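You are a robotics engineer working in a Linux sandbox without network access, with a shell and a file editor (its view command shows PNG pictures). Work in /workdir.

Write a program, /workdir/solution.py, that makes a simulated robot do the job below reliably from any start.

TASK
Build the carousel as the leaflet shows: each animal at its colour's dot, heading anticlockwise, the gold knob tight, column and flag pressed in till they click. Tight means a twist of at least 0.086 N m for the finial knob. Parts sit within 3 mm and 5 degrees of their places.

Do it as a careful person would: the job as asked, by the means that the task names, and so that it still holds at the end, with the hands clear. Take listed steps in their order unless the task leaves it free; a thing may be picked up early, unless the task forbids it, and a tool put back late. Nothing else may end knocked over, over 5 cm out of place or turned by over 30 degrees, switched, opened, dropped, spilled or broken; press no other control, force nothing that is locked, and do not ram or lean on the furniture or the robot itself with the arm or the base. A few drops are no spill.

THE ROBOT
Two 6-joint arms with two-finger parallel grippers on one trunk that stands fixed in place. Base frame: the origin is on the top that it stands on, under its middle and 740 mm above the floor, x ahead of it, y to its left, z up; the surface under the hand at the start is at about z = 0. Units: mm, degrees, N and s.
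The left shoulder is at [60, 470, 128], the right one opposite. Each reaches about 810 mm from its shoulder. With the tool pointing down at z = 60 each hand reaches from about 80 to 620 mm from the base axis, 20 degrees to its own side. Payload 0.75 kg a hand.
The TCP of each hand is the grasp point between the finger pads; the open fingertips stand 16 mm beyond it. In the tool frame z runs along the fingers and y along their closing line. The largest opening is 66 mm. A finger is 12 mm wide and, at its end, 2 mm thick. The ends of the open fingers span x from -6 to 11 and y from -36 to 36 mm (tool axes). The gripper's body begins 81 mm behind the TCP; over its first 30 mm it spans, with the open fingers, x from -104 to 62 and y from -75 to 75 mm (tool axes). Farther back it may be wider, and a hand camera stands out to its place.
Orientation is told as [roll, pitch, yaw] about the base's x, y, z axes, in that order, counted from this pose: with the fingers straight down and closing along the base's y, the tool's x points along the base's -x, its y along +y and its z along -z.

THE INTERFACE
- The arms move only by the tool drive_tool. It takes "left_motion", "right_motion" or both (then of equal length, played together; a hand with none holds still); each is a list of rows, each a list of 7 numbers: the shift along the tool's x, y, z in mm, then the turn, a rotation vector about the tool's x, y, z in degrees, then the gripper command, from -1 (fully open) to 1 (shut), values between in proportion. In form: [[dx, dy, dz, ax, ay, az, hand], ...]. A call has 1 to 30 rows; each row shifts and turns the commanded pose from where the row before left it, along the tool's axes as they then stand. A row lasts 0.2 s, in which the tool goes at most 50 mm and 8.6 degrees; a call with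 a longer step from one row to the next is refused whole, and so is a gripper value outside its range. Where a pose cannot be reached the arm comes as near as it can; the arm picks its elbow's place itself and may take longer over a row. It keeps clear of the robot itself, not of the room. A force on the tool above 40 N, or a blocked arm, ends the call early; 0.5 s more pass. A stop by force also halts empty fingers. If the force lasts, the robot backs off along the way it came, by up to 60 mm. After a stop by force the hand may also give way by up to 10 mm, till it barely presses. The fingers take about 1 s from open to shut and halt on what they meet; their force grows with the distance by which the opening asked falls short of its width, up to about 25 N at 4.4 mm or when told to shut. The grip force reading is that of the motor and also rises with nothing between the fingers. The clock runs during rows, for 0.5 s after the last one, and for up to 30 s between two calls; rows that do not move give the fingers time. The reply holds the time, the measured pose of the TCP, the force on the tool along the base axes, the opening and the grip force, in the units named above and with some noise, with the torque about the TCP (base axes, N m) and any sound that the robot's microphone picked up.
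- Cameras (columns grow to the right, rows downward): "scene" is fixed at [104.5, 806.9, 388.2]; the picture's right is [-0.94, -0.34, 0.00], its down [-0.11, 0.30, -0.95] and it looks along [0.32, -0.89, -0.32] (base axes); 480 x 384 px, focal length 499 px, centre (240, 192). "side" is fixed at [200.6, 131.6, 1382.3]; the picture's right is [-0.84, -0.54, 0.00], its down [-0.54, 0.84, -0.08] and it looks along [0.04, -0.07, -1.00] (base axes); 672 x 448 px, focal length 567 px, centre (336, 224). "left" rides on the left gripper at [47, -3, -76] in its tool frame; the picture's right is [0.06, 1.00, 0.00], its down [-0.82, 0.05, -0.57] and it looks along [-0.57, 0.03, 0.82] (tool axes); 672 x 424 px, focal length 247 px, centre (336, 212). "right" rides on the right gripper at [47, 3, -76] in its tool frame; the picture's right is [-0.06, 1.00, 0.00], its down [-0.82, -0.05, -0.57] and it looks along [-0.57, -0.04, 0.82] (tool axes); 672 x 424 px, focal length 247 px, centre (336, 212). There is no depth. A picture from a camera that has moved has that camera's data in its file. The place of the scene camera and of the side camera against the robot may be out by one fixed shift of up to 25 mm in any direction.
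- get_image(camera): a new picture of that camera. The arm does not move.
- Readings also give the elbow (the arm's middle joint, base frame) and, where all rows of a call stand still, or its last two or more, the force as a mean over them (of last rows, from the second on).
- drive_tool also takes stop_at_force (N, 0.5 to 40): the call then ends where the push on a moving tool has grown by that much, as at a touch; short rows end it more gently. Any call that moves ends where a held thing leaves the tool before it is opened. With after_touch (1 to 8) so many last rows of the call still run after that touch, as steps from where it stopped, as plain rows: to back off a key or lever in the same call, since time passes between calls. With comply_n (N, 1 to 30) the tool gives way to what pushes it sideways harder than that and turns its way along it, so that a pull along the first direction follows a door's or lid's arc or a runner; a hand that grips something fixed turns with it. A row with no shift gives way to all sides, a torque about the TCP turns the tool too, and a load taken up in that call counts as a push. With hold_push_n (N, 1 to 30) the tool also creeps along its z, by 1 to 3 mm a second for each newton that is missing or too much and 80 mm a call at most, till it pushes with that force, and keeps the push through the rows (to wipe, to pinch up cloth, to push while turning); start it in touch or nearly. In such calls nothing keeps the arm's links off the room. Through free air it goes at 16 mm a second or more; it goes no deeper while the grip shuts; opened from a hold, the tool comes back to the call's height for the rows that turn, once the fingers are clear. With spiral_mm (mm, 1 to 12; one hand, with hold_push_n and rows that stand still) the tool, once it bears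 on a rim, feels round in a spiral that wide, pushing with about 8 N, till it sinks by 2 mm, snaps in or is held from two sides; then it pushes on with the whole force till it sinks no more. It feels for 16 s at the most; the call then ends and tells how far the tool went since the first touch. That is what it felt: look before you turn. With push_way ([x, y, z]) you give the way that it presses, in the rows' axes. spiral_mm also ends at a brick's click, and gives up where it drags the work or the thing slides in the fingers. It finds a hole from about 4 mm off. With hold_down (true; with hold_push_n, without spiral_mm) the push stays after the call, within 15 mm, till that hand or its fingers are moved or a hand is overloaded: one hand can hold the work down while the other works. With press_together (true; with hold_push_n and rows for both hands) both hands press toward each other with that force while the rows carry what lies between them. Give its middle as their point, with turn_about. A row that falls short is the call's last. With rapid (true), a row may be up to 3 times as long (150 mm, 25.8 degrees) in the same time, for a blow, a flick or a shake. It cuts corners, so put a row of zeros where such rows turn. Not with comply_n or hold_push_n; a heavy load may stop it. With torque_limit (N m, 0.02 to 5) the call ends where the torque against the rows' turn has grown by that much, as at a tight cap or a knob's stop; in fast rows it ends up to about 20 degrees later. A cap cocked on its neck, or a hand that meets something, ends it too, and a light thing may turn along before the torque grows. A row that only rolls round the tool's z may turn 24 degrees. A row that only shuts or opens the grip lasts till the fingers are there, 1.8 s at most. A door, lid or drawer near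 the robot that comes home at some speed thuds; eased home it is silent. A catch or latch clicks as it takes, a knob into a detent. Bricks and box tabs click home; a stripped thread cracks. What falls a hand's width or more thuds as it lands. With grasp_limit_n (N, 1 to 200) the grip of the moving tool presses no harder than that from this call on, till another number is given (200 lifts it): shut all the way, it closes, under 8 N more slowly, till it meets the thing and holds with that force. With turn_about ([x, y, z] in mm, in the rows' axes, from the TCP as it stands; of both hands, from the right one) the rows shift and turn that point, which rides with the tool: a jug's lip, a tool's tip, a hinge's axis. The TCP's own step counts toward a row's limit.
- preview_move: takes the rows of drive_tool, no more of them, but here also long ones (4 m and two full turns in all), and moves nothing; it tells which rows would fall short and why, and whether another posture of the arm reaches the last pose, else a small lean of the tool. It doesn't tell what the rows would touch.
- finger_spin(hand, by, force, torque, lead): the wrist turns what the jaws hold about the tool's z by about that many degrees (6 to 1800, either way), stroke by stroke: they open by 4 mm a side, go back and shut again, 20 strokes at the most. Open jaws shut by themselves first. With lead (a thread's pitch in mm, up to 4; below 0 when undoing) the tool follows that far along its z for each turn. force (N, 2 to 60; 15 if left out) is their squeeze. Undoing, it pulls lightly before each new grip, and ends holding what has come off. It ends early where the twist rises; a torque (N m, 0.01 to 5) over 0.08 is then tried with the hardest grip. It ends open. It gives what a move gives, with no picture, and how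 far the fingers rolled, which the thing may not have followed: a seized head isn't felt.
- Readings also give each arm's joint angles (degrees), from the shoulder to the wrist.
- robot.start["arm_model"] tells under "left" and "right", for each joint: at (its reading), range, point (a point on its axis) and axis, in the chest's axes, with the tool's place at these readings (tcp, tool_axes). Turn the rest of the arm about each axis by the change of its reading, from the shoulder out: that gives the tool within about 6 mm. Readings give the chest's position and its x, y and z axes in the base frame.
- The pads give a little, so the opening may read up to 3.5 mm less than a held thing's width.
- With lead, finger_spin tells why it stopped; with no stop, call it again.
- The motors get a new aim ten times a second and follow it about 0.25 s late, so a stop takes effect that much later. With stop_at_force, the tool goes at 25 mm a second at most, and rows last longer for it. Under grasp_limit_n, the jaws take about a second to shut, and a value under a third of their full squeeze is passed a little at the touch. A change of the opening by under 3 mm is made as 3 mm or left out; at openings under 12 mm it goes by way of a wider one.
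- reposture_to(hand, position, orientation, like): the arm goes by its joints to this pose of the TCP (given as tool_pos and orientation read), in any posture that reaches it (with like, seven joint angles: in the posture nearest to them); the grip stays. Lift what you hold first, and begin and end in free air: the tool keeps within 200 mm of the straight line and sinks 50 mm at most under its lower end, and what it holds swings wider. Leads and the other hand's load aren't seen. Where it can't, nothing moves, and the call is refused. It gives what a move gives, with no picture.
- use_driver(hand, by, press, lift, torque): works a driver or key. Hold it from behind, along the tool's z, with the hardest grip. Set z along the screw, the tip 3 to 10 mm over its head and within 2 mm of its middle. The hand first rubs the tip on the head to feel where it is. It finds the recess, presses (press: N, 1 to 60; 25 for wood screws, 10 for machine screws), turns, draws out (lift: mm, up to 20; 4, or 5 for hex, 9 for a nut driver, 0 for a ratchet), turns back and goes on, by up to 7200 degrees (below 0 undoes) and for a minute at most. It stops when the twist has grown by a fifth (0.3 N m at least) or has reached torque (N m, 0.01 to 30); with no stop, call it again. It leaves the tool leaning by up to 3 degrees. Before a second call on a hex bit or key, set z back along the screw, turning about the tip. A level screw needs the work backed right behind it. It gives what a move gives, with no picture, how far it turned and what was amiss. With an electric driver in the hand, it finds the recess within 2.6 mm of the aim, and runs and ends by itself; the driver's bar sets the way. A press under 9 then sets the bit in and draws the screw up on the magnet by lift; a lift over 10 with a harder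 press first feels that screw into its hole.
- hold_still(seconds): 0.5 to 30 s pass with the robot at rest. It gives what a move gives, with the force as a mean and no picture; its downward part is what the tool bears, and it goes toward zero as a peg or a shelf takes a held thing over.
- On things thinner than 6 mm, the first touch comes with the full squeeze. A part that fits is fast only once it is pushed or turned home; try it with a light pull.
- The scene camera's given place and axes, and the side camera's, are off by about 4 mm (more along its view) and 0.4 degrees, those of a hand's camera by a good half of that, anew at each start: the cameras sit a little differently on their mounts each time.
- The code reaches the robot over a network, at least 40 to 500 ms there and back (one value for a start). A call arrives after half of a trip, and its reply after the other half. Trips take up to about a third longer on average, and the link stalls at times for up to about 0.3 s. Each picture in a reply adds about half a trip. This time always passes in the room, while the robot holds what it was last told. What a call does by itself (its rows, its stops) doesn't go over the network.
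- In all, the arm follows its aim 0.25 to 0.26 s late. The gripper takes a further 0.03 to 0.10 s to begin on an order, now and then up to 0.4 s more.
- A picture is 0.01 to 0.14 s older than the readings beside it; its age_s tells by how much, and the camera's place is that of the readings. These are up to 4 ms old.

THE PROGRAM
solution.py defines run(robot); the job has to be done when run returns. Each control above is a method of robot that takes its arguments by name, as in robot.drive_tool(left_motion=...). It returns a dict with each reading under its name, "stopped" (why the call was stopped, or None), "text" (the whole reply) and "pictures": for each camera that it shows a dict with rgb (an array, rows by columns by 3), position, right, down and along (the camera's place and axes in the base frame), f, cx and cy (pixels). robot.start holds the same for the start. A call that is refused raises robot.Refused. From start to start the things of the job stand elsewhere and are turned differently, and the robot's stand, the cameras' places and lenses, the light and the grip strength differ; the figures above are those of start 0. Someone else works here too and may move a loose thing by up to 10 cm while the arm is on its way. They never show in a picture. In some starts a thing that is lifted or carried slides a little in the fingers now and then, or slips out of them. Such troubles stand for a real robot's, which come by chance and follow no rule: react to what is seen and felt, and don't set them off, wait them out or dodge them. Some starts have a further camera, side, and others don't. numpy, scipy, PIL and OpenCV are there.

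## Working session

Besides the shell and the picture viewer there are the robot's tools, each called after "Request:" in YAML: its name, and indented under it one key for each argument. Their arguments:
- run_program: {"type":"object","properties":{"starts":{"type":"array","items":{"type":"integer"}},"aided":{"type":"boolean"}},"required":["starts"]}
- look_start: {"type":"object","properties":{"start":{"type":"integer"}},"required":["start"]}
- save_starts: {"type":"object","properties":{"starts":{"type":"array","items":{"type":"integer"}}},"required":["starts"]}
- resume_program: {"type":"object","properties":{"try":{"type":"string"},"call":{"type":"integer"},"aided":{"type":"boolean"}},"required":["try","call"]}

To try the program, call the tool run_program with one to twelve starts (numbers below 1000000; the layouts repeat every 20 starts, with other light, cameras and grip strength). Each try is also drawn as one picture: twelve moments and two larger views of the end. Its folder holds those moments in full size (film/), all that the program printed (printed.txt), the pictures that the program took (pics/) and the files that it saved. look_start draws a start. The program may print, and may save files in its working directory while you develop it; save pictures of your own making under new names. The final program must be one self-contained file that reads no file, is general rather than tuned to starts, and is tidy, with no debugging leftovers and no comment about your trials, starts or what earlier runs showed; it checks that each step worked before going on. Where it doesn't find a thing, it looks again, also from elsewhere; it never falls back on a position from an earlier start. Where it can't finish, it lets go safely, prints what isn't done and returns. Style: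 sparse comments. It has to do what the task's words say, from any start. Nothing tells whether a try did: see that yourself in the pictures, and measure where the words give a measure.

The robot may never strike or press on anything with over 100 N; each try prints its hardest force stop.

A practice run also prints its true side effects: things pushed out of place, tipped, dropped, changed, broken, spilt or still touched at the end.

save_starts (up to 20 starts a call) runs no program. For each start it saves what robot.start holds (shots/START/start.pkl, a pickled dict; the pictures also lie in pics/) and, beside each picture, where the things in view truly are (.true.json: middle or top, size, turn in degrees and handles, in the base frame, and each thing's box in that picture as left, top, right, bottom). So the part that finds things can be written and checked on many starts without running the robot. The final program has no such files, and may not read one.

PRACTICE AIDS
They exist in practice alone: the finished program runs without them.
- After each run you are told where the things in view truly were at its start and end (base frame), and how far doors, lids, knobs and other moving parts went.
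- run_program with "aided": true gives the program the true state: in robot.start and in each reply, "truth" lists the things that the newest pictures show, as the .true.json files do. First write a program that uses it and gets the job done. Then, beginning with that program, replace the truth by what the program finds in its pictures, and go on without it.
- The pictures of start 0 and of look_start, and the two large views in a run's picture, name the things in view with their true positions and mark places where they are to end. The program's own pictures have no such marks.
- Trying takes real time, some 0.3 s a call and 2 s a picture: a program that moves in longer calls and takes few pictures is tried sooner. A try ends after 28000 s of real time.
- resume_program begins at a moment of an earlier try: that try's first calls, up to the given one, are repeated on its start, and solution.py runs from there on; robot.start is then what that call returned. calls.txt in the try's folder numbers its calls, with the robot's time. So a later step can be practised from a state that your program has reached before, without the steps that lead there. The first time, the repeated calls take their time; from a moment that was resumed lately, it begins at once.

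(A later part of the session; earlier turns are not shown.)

```bash
cd /workdir/dev; cat motion.py sight.py plan.py
```

```text
from world import *


# ---------------------------------------------------------------- hands

WIDEST = 66.0
TALLEST = 175.0
WOBBLE = spread(0.25, 0.08)


class Trouble(Exception):
    """A step didn't go as meant."""


def hand_boxes(opening):
    """Low and high corners of boxes round the gripper in its tool frame; the fingers come first."""
    boxes = []
    for z0, z1, x, inner, outer in ((6, 16, 9, 0, 6), (-6, 6, 13, 0, 11), (-20, -6, 18, 1, 16),
                                    (-36, -20, 24, 1, 20), (-72, -36, 29, 2, 24)):
        boxes += [(-x, opening / 2 + inner, z0, x, opening / 2 + outer, z1),
                  (-x, -opening / 2 - outer, z0, x, -opening / 2 - inner, z1)]
    boxes += [(-25, -76, -100, 20, 76, -71), (-40, -32, -225, 34, 32, -100),
              (-115, -24, -138, -40, 24, -91), (20, -13, -93, 63, 13, -70)]
    return np.array(boxes, float).reshape(-1, 2, 3)


def box_points(boxes, step):
    points = []
    for lo, hi in boxes:
        ticks = [np.linspace(a, b, int((b - a) / step) + 2) for a, b in zip(lo, hi)]
        grid = np.stack(np.meshgrid(*ticks), -1).reshape(-1, 3)
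        points.append(grid[((grid == lo) | (grid == hi)).any(1)])
    return np.vstack(points)


def box_distance(boxes, X):
    X = X[(abs(X - [-25, 0, -105]) < [120, 106, 150]).all(1)]
    d = abs(X[:, None] - boxes.mean(1)) - (boxes[:, 1] - boxes[:, 0]) / 2
    return (np.linalg.norm(np.maximum(d, 0), axis=-1) + np.minimum(d.max(-1), 0)).min(initial=99)


def tool_reading(reply, name):
    turn = Rotation.from_euler('xyz', reply[name + '_orientation'], degrees=True)
    return pose(reply[name + '_tool_pos'], turn.as_matrix() @ DOWN_POSE)


class Slack:
    """How far each joint rests behind its command: a bias, and friction against its last way."""

    def __init__(self):
        friction = np.radians([0.13, 0.8, 0.42, 0.1, 0.25, 0.2])
        self.x = np.c_[np.zeros(6), friction]
        self.P = np.array([np.diag([0.005 ** 2, (0.4 * f) ** 2]) for f in friction])
        self.noise = (0.001 + 0.12 * friction) ** 2

    def lead(self, way):
        return self.x[:, 0] + way * self.x[:, 1]

    def forget(self, deg):
        self.P[:, 0, 0] += np.radians(deg) ** 2

    def learn(self, way, lag, moved):
        for j in np.flatnonzero(abs(way) > 0.9):
            h = np.array([1, way[j]])
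            miss = lag[j] - h @ self.x[j]
            self.P[j] += np.diag([0.5, 0.1]) * self.noise[j]
            if moved[j] * way[j] > 0.001 or miss * way[j] > 0:
                gain = self.P[j] @ h / (h @ self.P[j] @ h + self.noise[j])
                self.x[j] += gain * miss
                self.P[j] -= np.outer(gain, h @ self.P[j])
        self.x[:, 1] = np.clip(self.x[:, 1], 0.0005, 0.04)


class Hand:
    def __init__(self, rig, name):
        start = rig.robot.start
        self.rig, self.name = rig, name
        self.chain = Chain(start['arm_model'][name], np.array(start['chest position']))
        self.tool = Tool(rig.belief, self.chain)
        self.tool.set(tool_reading(start, name))
        self.frame = Node(rig.belief, WOBBLE, None, self.tool)
        self.mount = inv(self.tool.read) @ picture_pose(start['pictures'][name])
        self.camera = Node(rig.belief, spread(2.5, 0.3), self.mount, self.frame)
        self.slack = Slack()
        self.command, self.jaws, self.held, self.grip = self.tool.read, -1.0, None, None
        self.note(start)

    def note(self, reply):
        self.reads(tool_reading(reply, self.name))
        self.opening = reply[self.name + '_opening']
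        self.force = np.array(reply[self.name + '_contact_force'])

    def reads(self, T):
        """What the arm's model misses is drawn afresh as the arm moves."""
        keep = 0.98 * np.exp(-apart(self.tool.read, T, 60, 15))
        self.frame.local = blend(np.eye(4), self.frame.local, keep)
        self.rig.belief.loosen(self.frame, WOBBLE * (1 - keep ** 2), keep)
        self.tool.set(T)

    @property
    def T(self):
        return self.frame.T

    @property
    def q(self):
        return self.chain.joints(self.tool.read)

    @staticmethod
    @functools.lru_cache(20)
    def boxes(opening):
        return [block(*box.T.ravel(), HAND) for box in hand_boxes(opening)]

    def joints_for(self, T):
        return self.chain.joints(self.tool.reading_for(T @ inv(self.frame.local)))

    def room(self, T):
        """Degrees to spare in the joints with the tool at T."""
        rough = self.chain.room(self.chain.joints(T))
        return self.chain.room(self.joints_for(T)) if rough > -16 else rough

    def drive(self, commands, rest=0, **options):
        """Plays commanded poses, one a row where they are close enough; False if it was cut short."""
        poses, last = [], self.command
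        for T in commands:
            n = int(np.ceil(max(apart(last, T, 45, 8), 1)))
            poses += [blend(last, T, (i + 1) / n) for i in range(n)]
            last = T
        poses += [last] * rest
        for i in range(0, len(poses), 30):
            steps = [inv(A) @ B for A, B in zip([self.command] + poses[i:], poses[i:i + 30])]
            rows = [[float(v) for v in (*D[:3, 3], *np.degrees(rotvec(D[:3, :3])), self.jaws)] for D in steps]
            reply = self.rig.call('drive_tool', **{self.name + '_motion': rows}, **options)
            self.command = poses[i:i + 30][-1]
            cut = reply['stopped'] or 'out of reach' in reply['text']
            if cut:
                self.lose_command()
            self.check_load()
            if cut:
                return False
        return True

    def check_load(self):
        if self.held and ('left the tool' in self.rig.text or self.opening < 3):
            part, self.held = self.held, None
            part.put(part.T, part.play)
            part.found = False
            raise Trouble(f'the {part.name} slipped out')

    def lose_command(self):
        self.command = self.chain.tool(self.q + self.slack.lead(0))
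        self.slack.forget(0.6)

    def follow(self, path, rest=1, free=True, **options):
        """Goes through joint poses, with each joint's command leading by its friction."""
        trail, way, commands = [self.q], np.zeros(6), []
        for q in path:
            way = np.clip(way + (q - trail[-1]) / np.radians([0.03, 0.05, 0.05, 0.08, 0.08, 0.15]), -1, 1)
            commands.append(self.chain.tool(q + self.slack.lead(way)))
            trail.append(q)
        done = self.drive(commands, rest, **options)
        if done and free:
            self.slack.learn(way, self.chain.joints(self.command) - self.q, self.q - trail[0])
        return done

    def line(self, T, step=12.0, **options):
        start = self.T
        n = int(np.ceil(max(apart(start, T, step, 5), 1)))
        return self.follow([self.joints_for(blend(start, T, (i + 1) / n)) for i in range(n)], **options)

    def miss(self, T, point=(0, 0, 0)):
        return apply(T, point) - apply(self.T, point)

    def settle(self, T, point=(0, 0, 0), within=0.5, height=1.5, tries=5):
        """Brings the tool to T till that point of its frame is close enough to its place."""
        for _ in range(tries):
            miss = self.miss(T, point)
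            if norm(miss[:2]) < within and abs(miss[2]) < height and norm(between(self.T, T)[3:]) < 0.012:
                return True
            if not self.line(T):
                return False
        return norm(self.miss(T, point)) < 2 * (within + height)

    def open(self, width):
        self.jaws = float(np.clip(1 - 2 * width / WIDEST, -1, 1))
        self.drive([], 1, grasp_limit_n=200)

    def shut(self, force=200):
        self.jaws = 1.0
        self.drive([], 1, grasp_limit_n=force)

    def travel(self, T, opening=None, margin=10.0):
        """Goes to T round whatever is in the way; False where no way is found or it is cut short."""
        route = Space(self).route(self.q, self.joints_for(T), max(opening or 0, self.opening), margin)
        if route is None:
            return False
        if opening is not None:
            self.jaws = float(np.clip(1 - 2 * opening / WIDEST, -1, 1))
        path = []
        for a, b in zip(route, route[1:]):
            n = int(np.ceil(1.4 * strides(self.chain, a, b, 34 if self.held else 42, 7.5))) + 1
            s = (np.arange(n) + 1) / n
            path += [a + (b - a) * share for share in s * s * (3 - 2 * s)]
        return self.follow(path, rest=2)


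def strides(chain, a, b, mm, deg):
    way = [chain.tool(a + (b - a) * s) for s in np.linspace(0, 1, 4)]
    return sum(apart(A, B, mm, deg) for A, B in zip(way, way[1:]))


def post(at, radius, height):
    return np.array([[*(polar(radius, a) + at), z] for a in range(0, 360, 20) for z in range(0, height, 20)])


class Space:
    """What a hand has to keep clear of."""
    CORNERS = np.array(list(itertools.product((0, 1), repeat=3)))

    def __init__(self, hand, skip=(), alone=False):
        self.hand, rig = hand, hand.rig
        things = [t for t in rig.things if t.found and t is not hand.held and t not in skip]
        self.points = np.vstack([apply(t.T, t.kind.cloud) for t in things] + [rig.fixtures])
        other = rig.other(hand)
        away = UP * 2000 * alone
        joints = other.chain.frames(other.q)[0] + away
        self.partner = apply(other.T, box_points(hand_boxes(other.opening), 25)) + away
        self.partner_links = np.linspace(joints[2], joints[3], 10)
        self.tree = cKDTree(np.vstack([self.points, self.partner]))

    def gap(self, T, opening, load=None):
        """The least distance from the arm, with the tool at T, and from its load to anything else."""
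        boxes, into, chain = hand_boxes(opening), inv(T), self.hand.chain
        corners = apply(T, boxes[:, self.CORNERS, range(3)].reshape(-1, 3))
        joints = chain.frames(chain.joints(T))[0]
        links = np.vstack([np.linspace(joints[2], joints[3], 10), np.linspace(joints[1], joints[2], 8)[5:]])
        gaps = [box_distance(boxes, apply(into, self.points)),
                corners[:, 2].min() - self.hand.rig.floor + 6,
                (self.hand.rig.back + 0.55 * corners[:, 2] - corners[:, 0]).min() * 0.85,
                box_distance(boxes, apply(into, self.partner)) - 14,
                np.linalg.norm(corners[:, None] - self.partner_links, axis=-1).min() - 60,
                self.tree.query(links, distance_upper_bound=90)[0].min() - 45,
                np.linalg.norm(links[:, None] - self.partner_links, axis=-1).min() - 105]
        if load is not None:
            X = apply(T, load)
            gaps += [self.tree.query(X, distance_upper_bound=30)[0].min() - 1.5, X[:, 2].min() - TRAY_FLOOR]
        return min(gaps + [30])

    def route(self, start, goal, opening, margin):
        """Joint poses from start to goal between which the way is clear, from a growing roadmap."""
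        hand, chain, rng = self.hand, self.hand.chain, self.hand.rig.rng
        load = apply(hand.held.local, hand.held.kind.cloud[::3]) if hand.held else None

        def gap(q):
            return self.gap(hand.tool.model(chain.tool(q))[0], opening, load)

        ends = [(chain.tool(q)[:3, 3], min(gap(q), margin) - 1.5) for q in (start, goal)]

        def free(q):
            p = chain.tool(q)[:3, 3]
            return gap(q) >= min([margin + 6] + [g + 0.12 * norm(p - e) for e, g in ends])

        def clear(a, b):
            shares = np.linspace(0, 1, int(strides(chain, a, b, 12, 6)) + 3)[1:-1]
            return all(free(a + (b - a) * s) for s in rng.permutation(shares))

        def moved(q, by):
            T = chain.tool(q)
            for lean in (0, 10, 20, 30):
                swing = rot(np.radians(lean) * np.r_[np.sin(q[0]), -np.cos(q[0]), 0])
                there = chain.joints(pose(T[:3, 3] + by, swing @ T[:3, :3]))
                if chain.room(there) > 0:
                    return there

        nodes, known = [start, goal], {}
        for wave in range(9):
            marks = np.array([np.r_[chain.tool(q)[:3, 3], 200 * q[3:]] for q in nodes])
            cost = np.linalg.norm(marks[:, None] - marks, axis=-1) + 60
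            while True:
                for (i, j), good in known.items():
                    cost[i, j] = cost[j, i] = cost[i, j] if good else 0
                before, way = dijkstra(cost, indices=1, return_predecessors=True)[1], [0]
                if before[0] < 0:
                    break
                while way[-1] != 1:
                    way.append(before[way[-1]])
                for leg in zip(way, way[1:]):
                    known[leg] = leg in known or clear(nodes[leg[0]], nodes[leg[1]])
                    if not known[leg]:
                        break
                else:
                    return [nodes[i] for i in way]
            fresh = [moved(start + (goal - start) * rng.uniform(0.2, 0.8), rng.normal(size=3) * 50 + UP * 90)]
            for q in (start, goal):
                back = -chain.tool(q)[:3, 2] * rng.uniform(20, 120)
                fresh += [moved(q, UP * (45, 100, 160, 20)[wave % 4] + rng.normal(size=3) * 4 * wave),
                          moved(q, back + rng.normal(size=3) * 10 * wave + UP * 20)]
            nodes += [q for q in fresh if q is not None and free(q)]


class Rig:
    """The robot, and what it believes about itself and the things."""

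    def __init__(self, robot):
        self.robot, self.belief, self.rng = robot, Belief(), np.random.default_rng(0)
        self.left, self.right = Hand(self, 'left'), Hand(self, 'right')
        self.hands = self.left, self.right
        self.fixtures = np.vstack([post((0, 0), 55, 500)] + [post(h.chain.shoulder[:2], 70, 150) for h in self.hands])
        self.things, self.text, self.clicks, self.votes = [], '', 0, np.zeros(4)
        self.back, self.floor, self.lens = 415.0, TALLEST, {}
        self.plinth = self.stock = None

    def other(self, hand):
        return self.right if hand is self.left else self.left

    def call(self, control, **arguments):
        try:
            reply = getattr(self.robot, control)(**arguments)
        except self.robot.Refused as refusal:
            raise Trouble(f'{control} was refused: {refusal}')
        self.text = reply['text']
        self.clicks += sum('click' in line for line in self.text.splitlines() if line.startswith('heard'))
        for hand in self.hands:
            if hand.name + '_tool_pos' in reply:
                hand.note(reply)
        return reply

    def view(self, hand):
        picture = self.call('get_image', camera=hand.name)['pictures'][hand.name]
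        hand.reads(picture_pose(picture) @ inv(hand.mount))
        self.lens[hand.name] = View(picture, hand.camera)
        return self.lens[hand.name]

    def screens(self, thing, but=None):
        """Whatever may hide a thing or stand behind it."""
        return ([(t.pieces, t.T) for t in self.things if t.found and t is not thing]
                + [(hand.boxes(round(hand.opening)), hand.T) for hand in self.hands if hand is not but])
from motion import *


# ---------------------------------------------------------------- looking

STANDING = spread([2.5, 2.5, 0.3], [0.3, 0.3, 2.5])
UNKNOWN = spread([40, 40, 2.0], [0.3, 0.3, 20])
GRIPPED = spread([2.0, 0.5, 2.0], [1.2, 4.0, 1.2])
SEATED = spread([0.3, 0.3, 1.0], [0.5, 0.5, 0.8])


def see(rig, view, thing, least=0.5, start=None):
    """Fits a thing near where it is believed to be and takes that in; None if too little of it would show."""
    belief, camera = rig.belief, view.node
    fit = Fit(view, thing.pieces, thing.T, belief.doubt(thing, camera, thing.stack()), rig.screens(thing), rig.rng, start)
    if fit.count < 25:
        return None
    if fit.quality < least:
        return False
    away = between(thing.T, fit.seen)
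    fit.shock = away @ np.linalg.solve(np.eye(6) + fit.info @ belief.doubt(thing, camera), fit.info @ away)
    if fit.shock > 40:
        for node in thing.stack():
            belief.loosen(node, node.play)
    belief.update(thing, camera, fit.seen, fit.info)
    return True


def look(rig, hand, *things):
    view = rig.view(hand)
    return [see(rig, view, thing) for thing in things]


def spot(rig, view, thing, rests, centre, reach, play=UNKNOWN):
    """Searches a picture for a thing and takes in the best match, if that is good enough."""
    belief, camera, kind, before = rig.belief, view.node, thing.kind, thing.T
    thing.found = False
    view.cover(rig.screens(thing))

    def trial(T, start=None):
        thing.put(T, play)
        ray, pinned = unit(thing.middle - camera.T[:3, 3]), np.zeros((6, 6))
        pinned[:3, :3], pinned[5, 5] = (np.eye(3) - np.outer(ray, ray)) / 3 ** 2, np.radians(0.5 * kind.step) ** -2
        doubt = np.linalg.inv(np.linalg.inv(belief.doubt(thing, camera)) + pinned)
        fit = Fit(view, thing.pieces, T, doubt, rig.screens(thing), rig.rng, start)
        taken = any(norm(apply(fit.T, kind.middle) - t.middle) < 14 for t in rig.things if t.found and t is not thing)
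        return fit.quality * fit.count / (fit.count + 8) * (not taken), T, fit

    trials = [trial(T) for T in scan(view, thing.pieces, rests, centre, reach, 5)]
    if trials:
        _, T, fit = max(trials, key=lambda t: t[0])
        turns = [pose(R=rz(yaw)) for yaw in np.arange(kind.twin, kind.period, kind.twin)]
        trials += [trial(T @ turn, fit.T @ turn) for turn in turns]
        score, T, fit = max(trials, key=lambda t: t[0])
        if score > 0.55 and fit.count >= 25:
            thing.put(T, play)
            belief.update(thing, camera, fit.seen, fit.info)
            thing.play = STANDING
            return True
    thing.put(before, play)
    thing.found = False
    return False


def aim(hand, target, heading, down, far, high=14):
    """The tool pose from which the camera sees the target that many degrees off its axis, away from the fingers."""
    along = (leaning([0, 0, 0], heading, 0) @ hand.mount)[:3, 2]
    T = leaning([0, 0, 0], heading, np.degrees(np.arcsin(-along[2])) - down + high)
    eye = target - far * np.r_[polar(np.cos(np.radians(down)), heading), -np.sin(np.radians(down))]
    return pose(eye - (T @ hand.camera.local)[:3, 3]) @ T


def bearing(hand, point):
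    d = point - hand.chain.shoulder
    return np.degrees(np.arctan2(d[1], d[0]))


def park(hand):
    side = np.sign(hand.chain.shoulder[1])
    T = leaning([215, 330 * side, 270], -40 * side, 10)
    if apart(hand.T, T, 30, 15) > 1 and not hand.travel(T, WIDEST if not hand.held else None):
        raise Trouble(f'the {hand.name} arm finds no way out')


def overlook(hand, point, turn, down, far, high=14):
    """Takes the camera to about that view of a point, or to the nearest that it can."""
    space = Space(hand)
    for swing, lower, farther in sorted(itertools.product((0, -15, 15, -30, 30), (0, -10, 10, -20), (0, 30, 60, 100)),
                                        key=lambda way: abs(way[0]) / 15 + abs(way[1]) / 10 + way[2] / 30):
        T = aim(hand, point, bearing(hand, point) + turn + swing, down + lower, far + farther, high)
        if hand.room(T) > 3 and space.gap(T, WIDEST) > 15 and hand.travel(T, WIDEST, 15):
            return True
    return False


def orient(rig, view, plinth):
    """Turns the plinth's estimate by the quarter turns that the dots' colours call for."""
    spots = apply(plinth.T, [[[*polar(76, 90 * k + side), DECK] for side in (0, -20, 20)] for k in range(4)])
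    uv, eye = view.project(spots), view.node.T[:3, 3]
    depth = cast(rig.screens(plinth), eye, unit(spots - eye).reshape(-1, 3))[0].reshape(4, 3)
    shown = (view.shows(uv) & (depth > np.linalg.norm(spots - eye, axis=-1))).all(1)
    shades = sample(view.soft, uv)
    steps, due = shades[:, 0] - shades[:, 1:].mean(1), SHADES[list(DOTS)] - SHADES[WOOD]
    rig.votes += [np.linalg.norm(steps - np.roll(due, k, 0), axis=1) @ shown for k in range(4)]
    turns = int(rig.votes.argmin())
    plinth.local, rig.votes = plinth.local @ pose(R=rz(90 * turns)), np.roll(rig.votes, -turns)
from sight import *


# ---------------------------------------------------------------- planning

APPROACH = 45.0
LIFT = 35.0
TAKING, LEAVING = 18.0, 8.0


class Planner:
    """Chooses the hand and the grip that take a part from one pose to another."""

    def __init__(self, rig, part):
        self.rig, self.part, self.known = rig, part, {}
        self.spaces = {hand: Space(hand, [part], alone=True) for hand in rig.hands}

    def posture(self, hand, T, rise):
        q = hand.chain.joints(T)
        room = min(hand.room(T), hand.room(above(T, rise))) if hand.chain.room(q) > -8 else -1
        return max(0, 25 - room) / 15 + abs(q[3]) + abs(q[5]) / 2 if room > 0 else np.inf

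    def crowding(self, hand, T, rise, width, spare):
        back = min(APPROACH, 2.5 * spare)
        stations = [(behind(T, back * share), width + spare) for share in (0, 0.5, 1)] + [(above(T, rise), width)]
        gap = min(self.spaces[hand].gap(*station) for station in stations)
        return max(0, 12 - gap) ** 2 / 25 if gap > 1 and hand.room(behind(T, back)) > -4 else np.inf

    def cost(self, hand, grip, part_pose, rise, spare=None):
        """Of the arm's posture there or, given the jaws' spare opening, of the nearness of other things."""
        T = part_pose @ grip.T
        key = (hand.name, rise, spare, grip.width, *np.rint(T[:3] * [50, 50, 50, 1]).ravel())
            self.known[key] = self.crowding(hand, T, rise, grip.width, spare) if spare else self.posture(hand, T, rise)

    def move(self, start, goals, final):
        """The cheapest (cost, hand, grip, goal); without a start, for the part as it is held."""
        part, options, best = self.part, [], (np.inf, None, None, None)
        rise = part.kind.depth + part.kind.rise if final else LIFT
        for hand in self.rig.hands:
            if start is None:
                ways = [Grip(inv(part.local), hand.grip.width, 0, hand.grip.final)] if hand.held is part else []
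            else:
                ways = part.kind.grips
            for grip in ways:
                taking = 0 if start is None else self.cost(hand, grip, start, LIFT)
                if taking < np.inf and (grip.final or not final):
                    options += [(grip.cost + taking + self.cost(hand, grip, goal, rise), hand, grip, goal)
                                for goal in goals]
        for bound, hand, grip, goal in sorted(options, key=lambda option: option[0]):
            if bound >= best[0]:
                break
            cost = bound + (0 if start is None else self.cost(hand, grip, start, LIFT, TAKING))
            if cost < best[0]:
                cost += self.cost(hand, grip, goal, rise, LEAVING)
            if cost < best[0]:
                best = cost, hand, grip, goal
        return best

    def clearings(self):
        """Bare places on the table, the roomiest first."""
        spots = np.array([(x, y) for x in range(130, int(self.rig.back) - 25, 15) for y in range(-300, 301, 15)], float)
        others = self.spaces[self.rig.left].points[:, :2]
        room = np.minimum(cKDTree(self.rig.stock).query(spots)[0] - 85, cKDTree(others).query(spots)[0])
        chosen = []
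        for k in np.argsort(-room):
            if room[k] > norm(self.part.kind.hull[:, :2].max(0)) + 8 and all(norm(spots[k] - c) > 40 for c in chosen):
                chosen.append(spots[k])
        return chosen[:6]

    def detour(self, start, goals):
        """The first move of the cheapest pair that stands the part on the table on its way."""
        best, total, kind = (np.inf, None, None, None), np.inf, self.part.kind
        for spot in self.clearings():
            stands = [pose([*spot, 0], rz(yaw)) for yaw in range(0, 360, 30)]
            for stand in stands if kind.period else stands[:1]:
                then = self.move(stand, goals, True)[0]
                if then < total:
                    first = self.move(start, [stand] if kind.period else stands, False)
                    if first[0] + then < total:
                        best, total = first, first[0] + then
        return best
```

```bash
cd /workdir/dev; cat task.py x8.py devlog.py build.py brief.sh ov.py
```

```text
from plan import *


# ---------------------------------------------------------------- finding the parts

def sweep(rig, things, centre, reach):
    """Looks at a region from one side after another till these things are found."""
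    hand = min(rig.hands, key=lambda h: norm(h.chain.shoulder - centre) + 500 * bool(h.held))
    side = np.sign(hand.chain.shoulder[1])
    park(rig.other(hand))
    for turn, down in ((10, 55), (45, 55), (-25, 60), (25, 75), (0, 40)):
        if all(t.found for t in things):
            break
        if overlook(hand, centre, side * turn, down, 310, 20):
            view = rig.view(hand)
            for thing in rig.things:
                if thing.found and see(rig, view, thing) is False and thing in things:
                    thing.found = False
            for thing in things:
                if not thing.found:
                    spot(rig, view, thing, thing.kind.upright(), centre, reach)
    return all(t.found for t in things)


def find_plinth(rig):
    plinth, flat = rig.plinth, spread([40, 40, 0.3], [0.1, 0.1, 20])
    for hand, y in itertools.product(rig.hands, (20, 140, -100)):
        centre = plinth.T[:3, 3] if plinth.T[0, 3] and y == 20 else np.array([290.0, y, 0])
        park(rig.other(hand))
        if overlook(hand, centre, 0, 65, 300):
            view = rig.view(hand)
            if spot(rig, view, plinth, PLINTH.upright(), centre, 170, flat):
                plinth.play, rig.votes = spread([2.5, 2.5, 0.05], [0.03, 0.03, 2]), np.zeros(4)
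                orient(rig, view, plinth)
                return
    raise Trouble('the plinth is not in sight')


def calibrate(rig, hand):
    """Views of the plinth from all round tell the arm's errors."""
    side = np.sign(hand.chain.shoulder[1])
    park(rig.other(hand))
    for turn, down, far in ((0, 65, 290), (45, 50, 280), (-40, 50, 280), (10, 35, 300), (-15, 80, 270)):
        if overlook(hand, rig.plinth.middle, side * turn, down, far):
            view = rig.view(hand)
            if see(rig, view, rig.plinth):
                orient(rig, view, rig.plinth)
            else:
                find_plinth(rig)


def survey(rig):
    find_plinth(rig)
    for hand in rig.hands:
        calibrate(rig, hand)
        side = np.sign(hand.chain.shoulder[1])
        sweep(rig, [t for t in rig.things[1:] if t.side == side], np.array([310, 270 * side, 2.0]), 180)
    clouds = np.vstack([apply(t.T, t.kind.cloud) for t in rig.things[1:] if t.found])
    rig.stock, rig.back = clouds[:, :2], max(400, clouds[:, 0].max(), rig.plinth.T[0, 3] + 90) + 15
    rig.floor = TRAY_FLOOR


def recover(rig, part):
    """Finds a part that isn't where it was."""
    centre = part.middle * [1, 1, 0] + UP * 2
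    if not sweep(rig, [part], centre, 150):
        raise Trouble(f'the {part.name} is not in sight')


# ---------------------------------------------------------------- taking

def fetch(rig, hand, part, grip):
    park(rig.other(hand))
    if not hand.travel(behind(part.T @ grip.T, APPROACH), grip.width + TAKING):
        raise Trouble(f'no way to the {part.name}')
    for back in (APPROACH, 20):
        T = behind(part.T @ grip.T, back)
        hand.line(T, step=8)
        if not look(rig, hand, part)[0]:
            part.found = False
            hand.line(behind(hand.T, 80 - back))
            raise Trouble(f'the {part.name} is not where it was')
        grip = grip
    T = part.T @ grip.T
    hand.settle(behind(T, 12), within=0.8)
    hand.line(T, step=5)
    hand.settle(T, within=0.7, height=0.8, tries=3)
    say('   miss', hand.miss(T))
    hand.shut()
    say('   opening', hand.opening)
    if not -5 < hand.opening - grip.width < 3:
        hand.open(grip.width + TAKING)
        hand.line(behind(hand.T, APPROACH), free=False)
        raise Trouble(f'the {part.name} is not between the fingers')
    part.pieces = part.kind.pieces
    part.put(hand.T @ inv(grip.T), GRIPPED, hand.frame, UP * 8)
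    hand.held, hand.grip = part, grip
    hand.slack.forget(0.3)
    hand.line(above(hand.T, LIFT), step=6)
    look(rig, hand, part)


# ---------------------------------------------------------------- mounting

def vantage(rig, hand, part, goal):
    """Takes the other hand to where its camera best shows the held part over its goal."""
    other, kind = rig.other(hand), part.kind
    mouth, space = apply(goal, UP * kind.depth), Space(other)
    lowered = apply(goal @ inv(part.local), box_points(hand_boxes(hand.opening + LEAVING), 25))
    space.partner = np.vstack([space.partner, lowered])
    space.points = np.vstack([space.points, apply(part.T, kind.cloud)])
    own = unit((mouth - hand.camera.T[:3, 3])[:2])
    target, options = (mouth + [0, 0, DECK + 10] + mouth * [1, 1, 0] * 0) * [1, 1, 0.5], []
    wide = norm(kind.hull[:, :2].max(0))
    for turn, down, far in itertools.product(range(-75, 76, 15), (20, 33, 46), (130, 165, 210)):
        T = aim(other, target, bearing(other, target) + turn, down, far + 0.5 * wide)
        if other.room(T) > 3 and space.gap(T, WIDEST) > 12:
            view = Prospect(rig.lens[other.name], T @ other.camera.local)
            bodies = [(other.boxes(WIDEST), T)]
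            counts = []
            for thing in (part, rig.plinth, part.socket):
                edges = Edges(view, thing.pieces, thing.T, rig.screens(thing, other) + bodies, gap=7)
                counts.append((1 / (1 + (np.linalg.norm(apply(thing.T, edges.X) - mouth, axis=1) / 50) ** 2)).sum())
            across = abs(np.cross(np.r_[own, 0], unit((mouth - view.T[:3, 3]) * [1, 1, 0]))[2])
            options.append((np.log(np.add(counts, 2)) @ [1, 0.5, 0.5] + across, T, (turn, down, far, np.round(counts))))
    for _, T, why in sorted(options, key=lambda option: -option[0])[:4]:
        if other.travel(T, WIDEST, 12):
            say('   vantage', len(options), why)
            return True
    return False


def watch(rig, part, hands):
    """Brings the estimates of the carousel and the part up to date with these hands' cameras."""
    built, seen = [], []
    for hand in hands:
        view = rig.view(hand)
        built += [see(rig, view, thing) for thing in rig.things if thing.built]
        seen.append(see(rig, view, part))
    return any(built), any(seen)


def aimed(part, seat):
    """The seat in the base frame; where any turn will do, the part's present one."""
    goal = part.socket.T @ seat
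    return goal @ pose(R=rz(yaw_of(inv(goal) @ part.T))) if part.spins else goal


def offset(part, seat):
    """The part's foot as seen from its seat, and its tilt."""
    D = inv(part.socket.T @ seat) @ part.T
    return D[:3, 3], tilt_of(D)


def hover(hand, part, seat, height, shift=(0, 0), within=0.3):
    T = above(pose([*shift, 0]) @ aimed(part, seat), height) @ inv(part.local)
    return hand.settle(T, part.local[:3, 3], within, 1.0)


def lower(hand, part, seat, height, shift=(0, 0), step=2.0):
    T = above(pose([*shift, 0]) @ aimed(part, seat), height) @ inv(part.local)
    hand.line(T, step, free=False)
    say('   lower to %.1f' % height, shift, *offset(part, seat), hand.force)
    return offset(part, seat)[0][2]


def align(rig, hand, part, seat, height, hands):
    for _ in range(4):
        hover(hand, part, seat, height)
        built, seen = watch(rig, part, hands)
        if not built:
            rig.plinth.found = False
            raise Trouble('the carousel is not where it was')
        if not seen:
            raise Trouble(f'the {part.name} does not show in the hand')
        foot, tilt = offset(part, seat)
        say('   align %.0f' % height, foot, round(tilt, 2), round(yaw_of(inv(aimed(part, seat)) @ part.T), 1))
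        if norm(foot[:2]) < 0.4 + 0.1 * (height - part.kind.depth) and tilt < 1.0:
            return


TAPS = [(0, 0)] + [tuple(polar(r, a + 30 * r)) for r, n in ((0.7, 6), (1.4, 10)) for a in np.arange(n) * 360 / n]


def enter(rig, hand, part, seat, hands):
    """Tries the mouth with light taps, round the likeliest spot, till the foot goes in."""
    depth = part.kind.depth
    for i, shift in enumerate(TAPS):
        hover(hand, part, seat, depth + 2, shift, 0.25)
        if lower(hand, part, seat, depth - 5, shift) < depth - 3.2:
            return shift
        lower(hand, part, seat, depth + 2.5, shift)
        if i % 3 == 0:
            watch(rig, part, hands)
    raise Trouble(f'the {part.name} does not go in')


def release(hand, part, parent, play):
    width = hand.grip.width + LEAVING
    hand.line(hand.T, free=False)
    hand.held = None
    part.put(part.T, play, parent)
    hand.open(width)
    hand.slack.forget(0.3)
    hand.line(behind(hand.T, 22), step=6, free=False)


def mount(rig, hand, part, goal):
    kind, seat, other = part.kind, inv(part.socket.T) @ goal, rig.other(hand)
    park(other)
    if not hand.travel(above(goal, kind.depth + kind.rise) @ inv(part.local)):
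        raise Trouble(f'no way to the place of the {part.name}')
    rig.belief.loosen(part, 0.3 * part.play)
    watch(rig, part, [hand])
    hands = [other, hand] if vantage(rig, hand, part, goal) else [hand]
    if part.kind is COLUMN:
        square_up(rig, hand, part, hands)
        goal = Planner(rig, part).move(None, [part.socket.T @ s for s in part.seats], True)[3]
        seat = inv(part.socket.T) @ goal
    checkpoint(rig, 'hover ' + part.name)
    align(rig, hand, part, seat, kind.depth + 10, hands)
    align(rig, hand, part, seat, kind.depth + 3, hands)
    shift = enter(rig, hand, part, seat, hands)
    watch(rig, part, hands)
    say('   entered', *offset(part, seat))
    clicks = rig.clicks
    for push in (0, 3, 6, 9, 12, 15) if part.clicks else (0, 3, 5):
        lower(hand, part, seat, -push, step=3)
        if rig.clicks > clicks:
            break
    release(hand, part, part.socket, SEATED)
    watch(rig, part, hands)
    say('   seated', *offset(part, seat))
    part.built = True


def square_up(rig, hand, part, hands):
    """The column's square peg is all that shows how it is turned."""
    yaws, score = np.arange(-45, 45, 1.5), 0
    for h in hands:
        view = rig.view(h)
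        for thing in (rig.plinth, part):
            see(rig, view, thing)
        others, marks = rig.screens(part) + [(part.pieces[1:], part.T)], []
        for yaw in yaws:
            T = part.T @ pose(R=rz(yaw))
            edges = Edges(view, part.pieces[:1], T, others)
            k = edges.few(200)
            marks.append(edges.strength(view, view.project(apply(T, edges.X)), k, 1.5).sum() if len(edges) else 0)
        say('   peg', h.name, np.round(marks).astype(int))
        score = score + np.array(marks)
    say('   peg yaw', yaws[score.argmax()])


def set_down(rig, hand, part, goal):
    park(rig.other(hand))
    if not hand.travel(above(goal, 25) @ inv(part.local)):
        raise Trouble(f'no way to set the {part.name} down')
    rig.belief.loosen(part, 0.3 * part.play)
    look(rig, hand, rig.plinth, part)
    hand.settle(above(goal, 8) @ inv(part.local))
    for height in np.arange(3, -10, -2.0):
        hand.line(above(goal, height) @ inv(part.local), step=2, free=False)
        say('   down', height, part.T[:3, 3], hand.force)
        if part.T[2, 3] > height + 2.5:
            break
    release(hand, part, None, STANDING)
    look(rig, hand, part)


# ---------------------------------------------------------------- the job

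class Part(Thing):
    def __init__(self, rig, name, kind, side=0, socket=None, seat=None, clicks=False):
        super().__init__(rig.belief, name, kind)
        self.side, self.socket, self.clicks, self.built = side, socket, clicks, False
        self.spins = kind in (POLE, KNOB, FLAG)
        turns = range(0, 360, 15 if self.spins else kind.period)
        self.seats = [seat @ pose(R=rz(yaw)) for yaw in turns] if socket else []
        rig.things.append(self)


def lay_out(rig):
    plinth = rig.plinth = Part(rig, 'plinth', PLINTH)
    plinth.built = True
    column = Part(rig, 'column', COLUMN, -1, plinth, pose(UP * (DECK - COLUMN.depth)), clicks=True)
    for k, (name, kind) in enumerate(ANIMALS.items()):
        Part(rig, name, kind, 1, plinth, pose([*polar(55, 90 * k), DECK - kind.depth], rz(90 * k + 90)))
    for k in range(4):
        Part(rig, 'pole', POLE, 1, plinth, pose([*polar(75, 90 * k + 45), DECK - POLE.depth]))
    Part(rig, 'canopy', CANOPY, -1, plinth, pose(UP * (DECK - COLUMN.depth + 103)))
    knob = Part(rig, 'knob', KNOB, -1, column, pose(UP * (103 + 39.6)))
    Part(rig, 'flag', FLAG, -1, knob, pose(UP * (23.6 - FLAG.depth)), clicks=True)


def in_order(rig):
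    """The leaflet's order, and within a step the farthest place first."""
    def far(part):
        return -norm((rig.plinth.T @ part.seats[0])[:3, 3] - rig.left.chain.shoulder)

    parts = rig.things[1:]
    return parts[:1] + sorted(parts[1:5], key=far) + sorted(parts[5:9], key=far) + parts[9:]


def advance(rig, part):
    """Does the next thing that the part needs."""
    holder = next((hand for hand in rig.hands if hand.held is part), None)
    if not rig.plinth.found:
        return find_plinth(rig)
    if not part.found:
        return recover(rig, part)
    planner, start = Planner(rig, part), None if holder else part.T
    goals = [part.socket.T @ seat for seat in part.seats]
    cost, hand, grip, goal = planner.move(start, goals, True)
    final = hand is not None
    if not final:
        cost, hand, grip, goal = planner.detour(start, goals)
    if hand is None:
        raise Trouble(f'neither hand can bring the {part.name} to its place')
    say('plan', part.name, hand.name, 'held' if holder else 'fetch', final, round(cost, 1), goal[:3, 3], 'lean %.0f' % (180 - tilt_of(goal @ grip.T)))
    if not holder:
        fetch(rig, hand, part, grip)
    elif final:
        mount(rig, hand, part, goal)
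    else:
        set_down(rig, hand, part, goal)


def build(rig, parts):
    for part in parts:
        for _ in range(12):
            if part.built:
                break
            try:
                advance(rig, part)
            except Trouble as trouble:
                say('TROUBLE', trouble)
        else:
            return part
        checkpoint(rig, 'done ' + part.name)
from devlog import *
MODE={}
def resync(hand):
    l=hand.rig.last; n=hand.name
    hand.rig.call('reposture_to',hand=n,position=list(l[n+'_tool_pos']),orientation=list(l[n+'_orientation']),like=list(l[n+'_joint angles']))
    hand.command=tool_reading(l,n)
def state_(tag,hand,part,seat):
    f,t=offset(part,seat); say('   *',tag,'foot',f,'tilt %.1f yaw %.1f'%(t,yaw_of(inv(aimed(part,seat))@part.T)),'F',hand.force,'t=%.0f'%hand.rig.time)
def descend(hand,part,seat,height,shift=(0,0),most=14):
    last=np.zeros(2)
    for i in range(most):
        m=apply(part.socket.T@seat,UP*height)+[*shift,0]-part.T[:3,3]
        if m[2]>-.4 or hand.force[2]>5.5: break
        s=np.clip(.55*m[:2]+.5*(m[:2]-last),-1.5,1.5); last=m[:2]
        hand.drive([pose([*s,-1.0])@hand.command])
        state_('step',hand,part,seat)
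def spiral(hand,part,seat,hands,push,wide=3):
    rig=hand.rig; way=[float(v) for v in -hand.command[2,:3]]
    rig.call('drive_tool',**{hand.name+'_motion':[[0,0,0,0,0,0,hand.jaws]]*3},hold_push_n=push,spiral_mm=wide,push_way=way)
    state_('spiral',hand,part,seat); resync(hand); state_('resync',hand,part,seat); hand.check_load()
    rig.belief.loosen(part,part.play); watch(rig,part,hands); state_('seen',hand,part,seat)
def see(rig,view,thing,least=0.42,start=None,_s=see):
    st=thing.stack; thing.stack=lambda:[thing]
    try: return _s(rig,view,thing,least,start)
    finally: del thing.stack
def square_up(rig,hand,part,hands):
    yaws,score=np.arange(-45,45,1.5),0
    for h in hands:
        view=rig.view(h)
        for thing in(rig.plinth,part): see(rig,view,thing)
        others,marks=rig.screens(part)+[(part.pieces[1:],part.T)],[]
        for yaw in yaws:
            T=part.T@pose(R=rz(yaw)); e=Edges(view,part.pieces[:1],T,others); k=e.few(200)
            marks.append(e.strength(view,view.project(apply(T,e.X)),k,1.5).sum() if len(e) else 0)
        score=score+np.array(marks)
    say('   peg yaw',yaws[score.argmax()],np.round(score[::2]).astype(int))
    part.put(part.T@pose(R=rz(yaws[score.argmax()])),part.play,hand.frame)
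def mount(rig,hand,part,goal):
    kind,seat,other=part.kind,inv(part.socket.T)@goal,rig.other(hand); d=kind.depth
    park(other)
    if not hand.travel(above(goal,d+kind.rise)@inv(part.local)): raise Trouble('no way')
    rig.belief.loosen(part,0.3*part.play); watch(rig,part,[hand])
    if kind is COLUMN:
        square_up(rig,hand,part,[hand])
        goal=Planner(rig,part).move(None,[part.socket.T@s for s in part.seats],True)[3]; seat=inv(part.socket.T)@goal
        hand.travel(above(goal,d+kind.rise)@inv(part.local))
    hands=[other,hand] if vantage(rig,hand,part,goal) else [hand]
    for height in(d+min(16,kind.rise),d+9,d+5):
        hand.line(above(aimed(part,seat),height)@inv(part.local),step=4)
        watch(rig,part,hands); state_('align',hand,part,seat)
    checkpoint(rig,'hover '+part.name)
    a=rig.rng.uniform(0,360); shift=polar(MODE['off'],a); say('   shift',shift)
    descend(hand,part,seat,d-4,shift)
    if offset(part,seat)[0][2]>d-3 or MODE['off']:
        spiral(hand,part,seat,hands,MODE['push'])
    if offset(part,seat)[0][2]>d-3:
        hand.line(above(hand.T,12),step=4); rig.fails=getattr(rig,'fails',0)+1; MODE['off']*=.5
        raise Trouble('not in')
    clicks=rig.clicks
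    for force in((10,18,26,34) if part.clicks else (7,)):
        if rig.clicks>clicks: break
        n=int(offset(part,seat)[0][2]+25)//3
        hand.drive([above(hand.command,-3*(i+1)) for i in range(n)],stop_at_force=force); state_('press %d'%force,hand,part,seat)
    rig.belief.loosen(part,part.play); watch(rig,part,hands); state_('pressed',hand,part,seat)
    checkpoint(rig,'pressed '+part.name)
    z=offset(part,seat)[0][2]
    release(hand,part,part.socket,SEATED)
    part.put(above(aimed(part,seat),z),SEATED,part.socket)
    watch(rig,part,hands); state_('seated',hand,part,seat); part.built=True
def run(robot):
    try: work(robot)
    finally: finish()
def work(robot):
    n=layout_of(robot)
    if n in(0,7): COLUMN.grips=grips([(0,0,122)],8,12,15,(5,15,25))
    rig=Rig(robot); lay_out(rig); survey(rig); checkpoint(rig,'survey'); P=in_order(rig)
    off,push,parts={0:(0,12,[P[0],P[9]]),7:(1.5,12,[P[0],P[5],P[6]]),1:(1.5,12,[P[0],P[1],P[2]]),10:(1.5,10,P[5:9]),11:(0,10,P[1:5]),4:(0,10,P[5:9])}[n]
    for p in parts:
        MODE.update(off=off,push=push)
        for i in range(5):
            if p.built: break
            try: advance(rig,p)
            except Trouble as t: say('TROUBLE',t)
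        if not p.built: break
        checkpoint(rig,'done '+p.name)
from task import *
import pickle,time
np.set_printoptions(suppress=True,linewidth=170,precision=2)
LOG=[]; CALLS=[]; OUT=open('out.txt','w',buffering=1)
def say(*a): print(*a,file=OUT)
KINDS=[PLINTH,COLUMN,POLE,CANOPY,KNOB,FLAG,*ANIMALS.values()]
class Saver(pickle.Pickler):
    def persistent_id(s,o):
        if o is s.robot: return 'robot'
        if isinstance(o,Kind): return 'k%d'%KINDS.index(o)
        if isinstance(o,Grip): return ('g',o.T,o.width,o.cost,o.final)
        if isinstance(o,(Cone,Plate)):
            for i,k in enumerate(KINDS):
                for j,p in enumerate(k.pieces+k.holder):
                    if p is o: return ('p',i,j)
        if isinstance(o,View): return ('v',o.f,o.centre,o.corner)
        if isinstance(o,type) and o.__name__ in globals() and o.__module__==Rig.__module__: return ('c',o.__name__)
class Loader(pickle.Unpickler):
    def persistent_load(s,i):
        if isinstance(i,str): return s.robot if i=='robot' else KINDS[int(i[1:])]
        if i[0]=='c': return globals()[i[1]]
        if i[0]=='g': return Grip(*i[1:])
        if i[0]=='p': return (KINDS[i[1]].pieces+KINDS[i[1]].holder)[i[2]]
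        v=View.__new__(View); v.f,v.centre,v.corner=i[1:]; return v
def checkpoint(rig,tag):
    say('== checkpoint',rig.n,tag,'t=%.0f'%rig.time,'real %.0f'%(time.time()-T0))
    with open('cp%d.pkl'%rig.n,'wb') as f: s=Saver(f); s.robot=rig.robot; s.dump(rig)
def restore(robot,path):
    s=Loader(open(path,'rb')); s.robot=robot; return s.load()
T0=time.time()
def finish():
    for l in LOG:
        p=list(l['rep']['pictures'].values())[0]; p['rgb']=cv2.imencode('.png',np.asarray(p['rgb'],np.uint8))[1]
    pickle.dump(LOG,open('log.pkl','wb')); pickle.dump(CALLS,open('calls.pkl','wb'))
_call=Rig.call
def call(self,control,**k):
    r=_call(self,control,**k)
    self.n=getattr(self,'n',0)+1
    if 'time' in r: self.time=r['time']; self.last={a:b for a,b in r.items() if a!='pictures'}
    if 'truth' in r: self.truth=r['truth']
    ex=[l for l in r['text'].split('\n') if not l.startswith(('left_','right_','chest','time','left joints','right joints','taken','stops so far'))]
    if ex: say('   #%d'%self.n,ex)
    if control=='get_image': LOG.append(dict(n=self.n,tag=getattr(self,'tag',''),rep=dict(r,pictures={a:dict(b) for a,b in r['pictures'].items()}),last=getattr(self,'last',None),fits=[]))
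    return r
Rig.call=call
_drive=Hand.drive
def drive(self,*a,**k):
    r=_drive(self,*a,**k); l=self.rig.last
    CALLS.append((self.rig.n,self.name,self.chain.joints(self.command),self.q,self.force,np.array(l[self.name+'_wrist_torque']),r)); return r
Hand.drive=drive
_fit=Fit.__init__
def fit_init(self,*a,**k):
    _fit(self,*a,**k); Fit.last=self; Fit.all.append(self)
Fit.__init__=fit_init; Fit.all=[]
def state(rig,view): LOG[-1].update(cam=view.node.T,tools={x.name:(x.T,x.opening) for x in rig.hands},things={t.name+(str(i) if t.name=='pole' else ''):t.T for i,t in enumerate(rig.things) if t.found})
_see=see
def see(rig,view,thing,*a,**k):
    T0=thing.T; r=_see(rig,view,thing,*a,**k); f=Fit.last; d=between(T0,thing.T); Fit.all=[]
    if r is False or r and (thing.kind is PLINTH or not thing.built or f.shock>20): say('     see #%d'%LOG[-1]['n'],[h.name for h in rig.hands if h.camera is view.node][0][0],thing.name,r,f.count,round(f.quality,2),d[:3],np.degrees(d[3:]),'chi %.0f'%getattr(f,'shock',-1))
    if hasattr(f,'good'): LOG[-1]['fits'].append((thing.name,view.project(apply(thing.T if r else f.T,f.edges.X)),f.good))
    state(rig,view)
    return r
_spot=spot
def spot(rig,view,thing,*a,**k):
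    Fit.all=[]; t0=time.time(); r=_spot(rig,view,thing,*a,**k)
    say('     spot #%d'%LOG[-1]['n'],thing.name,r,thing.middle,'yaw %.0f tilt %.0f'%(yaw_of(thing.T),tilt_of(thing.T)),[(f.count,round(float(f.quality),2)) for f in Fit.all],'%.1fs'%(time.time()-t0))
    if Fit.all:
        f=max(Fit.all,key=lambda f:f.quality*f.count/(f.count+8))
        if hasattr(f,'good'): LOG[-1]['fits'].append((thing.name,view.project(apply(thing.T if r else f.T,f.edges.X)),f.good))
    Fit.all=[]; state(rig,view); return r
_orient=orient
def orient(rig,view,p):
    _orient(rig,view,p); say('     votes',rig.votes,round(yaw_of(p.T),1))
LAY={0: [298, 32, 169], 1: [322, 47, -22], 2: [363, 27, -28], 3: [346, 40, 75], 4: [290, 69, 105], 5: [253, 78, -15], 6: [294, 52, 73], 7: [315, 77, -168], 8: [353, 15, 86], 9: [340, 36, 36], 10: [248, -52, -15], 11: [200, 91, -99], 12: [318, 13, 178], 13: [319, -36, -175], 14: [349, 41, 152], 15: [271, 34, 20], 16: [322, 4, -164], 17: [352, -12, 29], 18: [323, 30, -17], 19: [275, 33, -79]}
def layout_of(robot):
    p=[t for t in robot.start['truth'] if 'plinth' in t['name']][0]['centre']
    return min(LAY,key=lambda n:np.hypot(LAY[n][0]-p[0],LAY[n][1]-p[1]))
"python3 build.py [dev files...] : joins the modules into ../solution.py"
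import sys,re
def body(f):
    s=open(f).read()
    return re.sub(r'^from (geom|kin|kit|world|motion|sight|plan|task|devlog) import \*\n+','',s,flags=re.M).strip('\n')
open('../solution.py','w').write('\n\n\n'.join(body(f+'.py') for f in sys.argv[1:])+'\n')
sed -n '/checkpoint.*survey/,$p' /workdir/runs/$1/out.txt | grep -v "see #.* True\|\* step\|\* resync\|\* align\|miss\|checkpoint\|opening\|\['stops so far[^']*'\]$\|vantage" | sed "s/the force on the tool changed.*//; s/stopped in row//; s/the commanded pose is now the measured one/CMD=/; s/it sank and bears again, or is held from two sides/SANK/; s/the .* tool went since the first touch/went/" | cut -c1-200
"ov.py RUN n1,n2,.. [zoomhalf] [k] : overlay of logged fits, upright, cropped round the last fit"
from off import *
import glob
run=sorted(glob.glob('../runs/%s*'%sys.argv[1]),key=len)[0]
L={l['n']:l for l in pickle.load(open(run+'/log.pkl','rb'))}
half=int(sys.argv[3]) if len(sys.argv)>3 else 0
k=float(sys.argv[4]) if len(sys.argv)>4 else (1 if not half else 224/half)
ims=[];lab=[]
for n in map(int,sys.argv[2].split(',')):
    l=L[n]; v=logview(l)
    im=draw(v,[(f[1],f[2]) for f in l['fits']],k,.7)
    if half:
        c=l['fits'][-1][1] if l['fits'] else np.array([[336,212]])
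        c=np.clip((c.min(0)+c.max(0))/2,half,[672-half,424-half]); a=((c-half)*k).astype(int); w=int(2*half*k)
        im=im[a[1]:a[1]+w,a[0]:a[0]+w]
    ims.append(im[::-1,::-1].copy()); lab.append('%d %s'%(n,l['tag']))
mont(ims,'/tmp/m.png',min(len(ims),max(1,1400//ims[0].shape[1])),lab)
```

View /workdir/start0/pics/000_side.png

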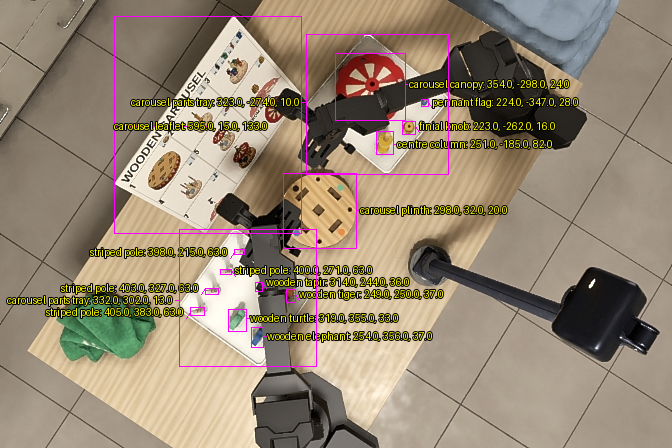

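View /workdir/start0/pics/000_scene.png

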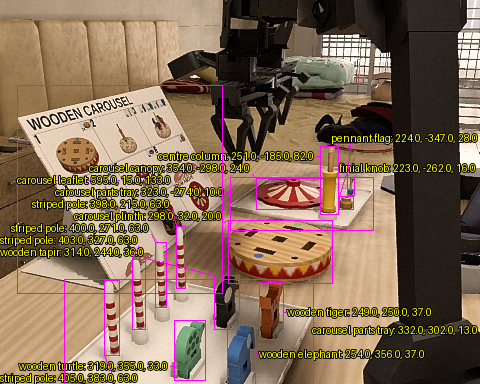

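```bash
cd /workdir/runs; ls; for r in 013_*; do echo $r; grep checkpoint $r/out.txt | tail -1; stat -c '%y %n' $r/out.txt $r/cp*.pkl | sort | sed -n '1p;$p'; ls $r/pics | wc -l; done; grep -l "thud\|left the tool" */out.txt; grep -h "thud\|left the tool" */out.txt | cut -c1-220; ls 013_start0; nproc; free -m
```

```text
002_start0
003_start0
004_start0
005_start0
005_start25
006_start0
007_start0
008_start1
008_start10
008_start11
008_start7
009_start0
010_start0
011_start0
012_start0
012_start1
012_start7
013_start0
013_start1
013_start10
013_start11
013_start4
013_start7
013_start0
== checkpoint 153 done canopy t=279 real 382
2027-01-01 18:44:22.737150804 +0000 013_start0/cp28.pkl
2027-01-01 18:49:10.144262753 +0000 013_start0/cp153.pkl
116
013_start1
== checkpoint 222 done elephant t=380 real 545
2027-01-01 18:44:18.947872957 +0000 013_start1/cp30.pkl
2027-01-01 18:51:35.300423752 +0000 013_start1/cp222.pkl
154
013_start10
== checkpoint 119 done pole t=240 real 327
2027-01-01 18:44:26.161513476 +0000 013_start10/cp30.pkl
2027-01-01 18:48:06.510912353 +0000 013_start10/out.txt
100
013_start11
== checkpoint 229 done tapir t=460 real 636
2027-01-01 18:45:02.281650389 +0000 013_start11/cp38.pkl
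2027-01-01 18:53:24.970927578 +0000 013_start11/cp229.pkl
164
013_start4
== checkpoint 124 done pole t=240 real 310
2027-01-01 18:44:40.950902526 +0000 013_start4/cp36.pkl
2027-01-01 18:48:04.182912242 +0000 013_start4/out.txt
106
013_start7
== checkpoint 287 done pole t=446 real 646
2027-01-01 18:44:32.358902115 +0000 013_start7/cp34.pkl
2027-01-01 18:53:16.586325550 +0000 013_start7/cp287.pkl
212
006_start0/out.txt
   #106 ['heard: thud', 'stopped in row 10 (left hand): the held thing left the tool; the commanded pose is now the measured one']
   #268 ['stopped in row 6 (right hand): the held thing left the tool; the commanded pose is now the measured one']
calls.pkl
calls.txt
cp107.pkl
cp112.pkl
cp139.pkl
cp148.pkl
cp153.pkl
cp28.pkl
cp57.pkl
cp91.pkl
film
film.png
log.pkl
out.txt
pics
printed.txt
solution.py
2
               total        used        free      shared  buff/cache   available
Mem:            3984         289        3765          13         107        3694
Swap:              0           0           0
```

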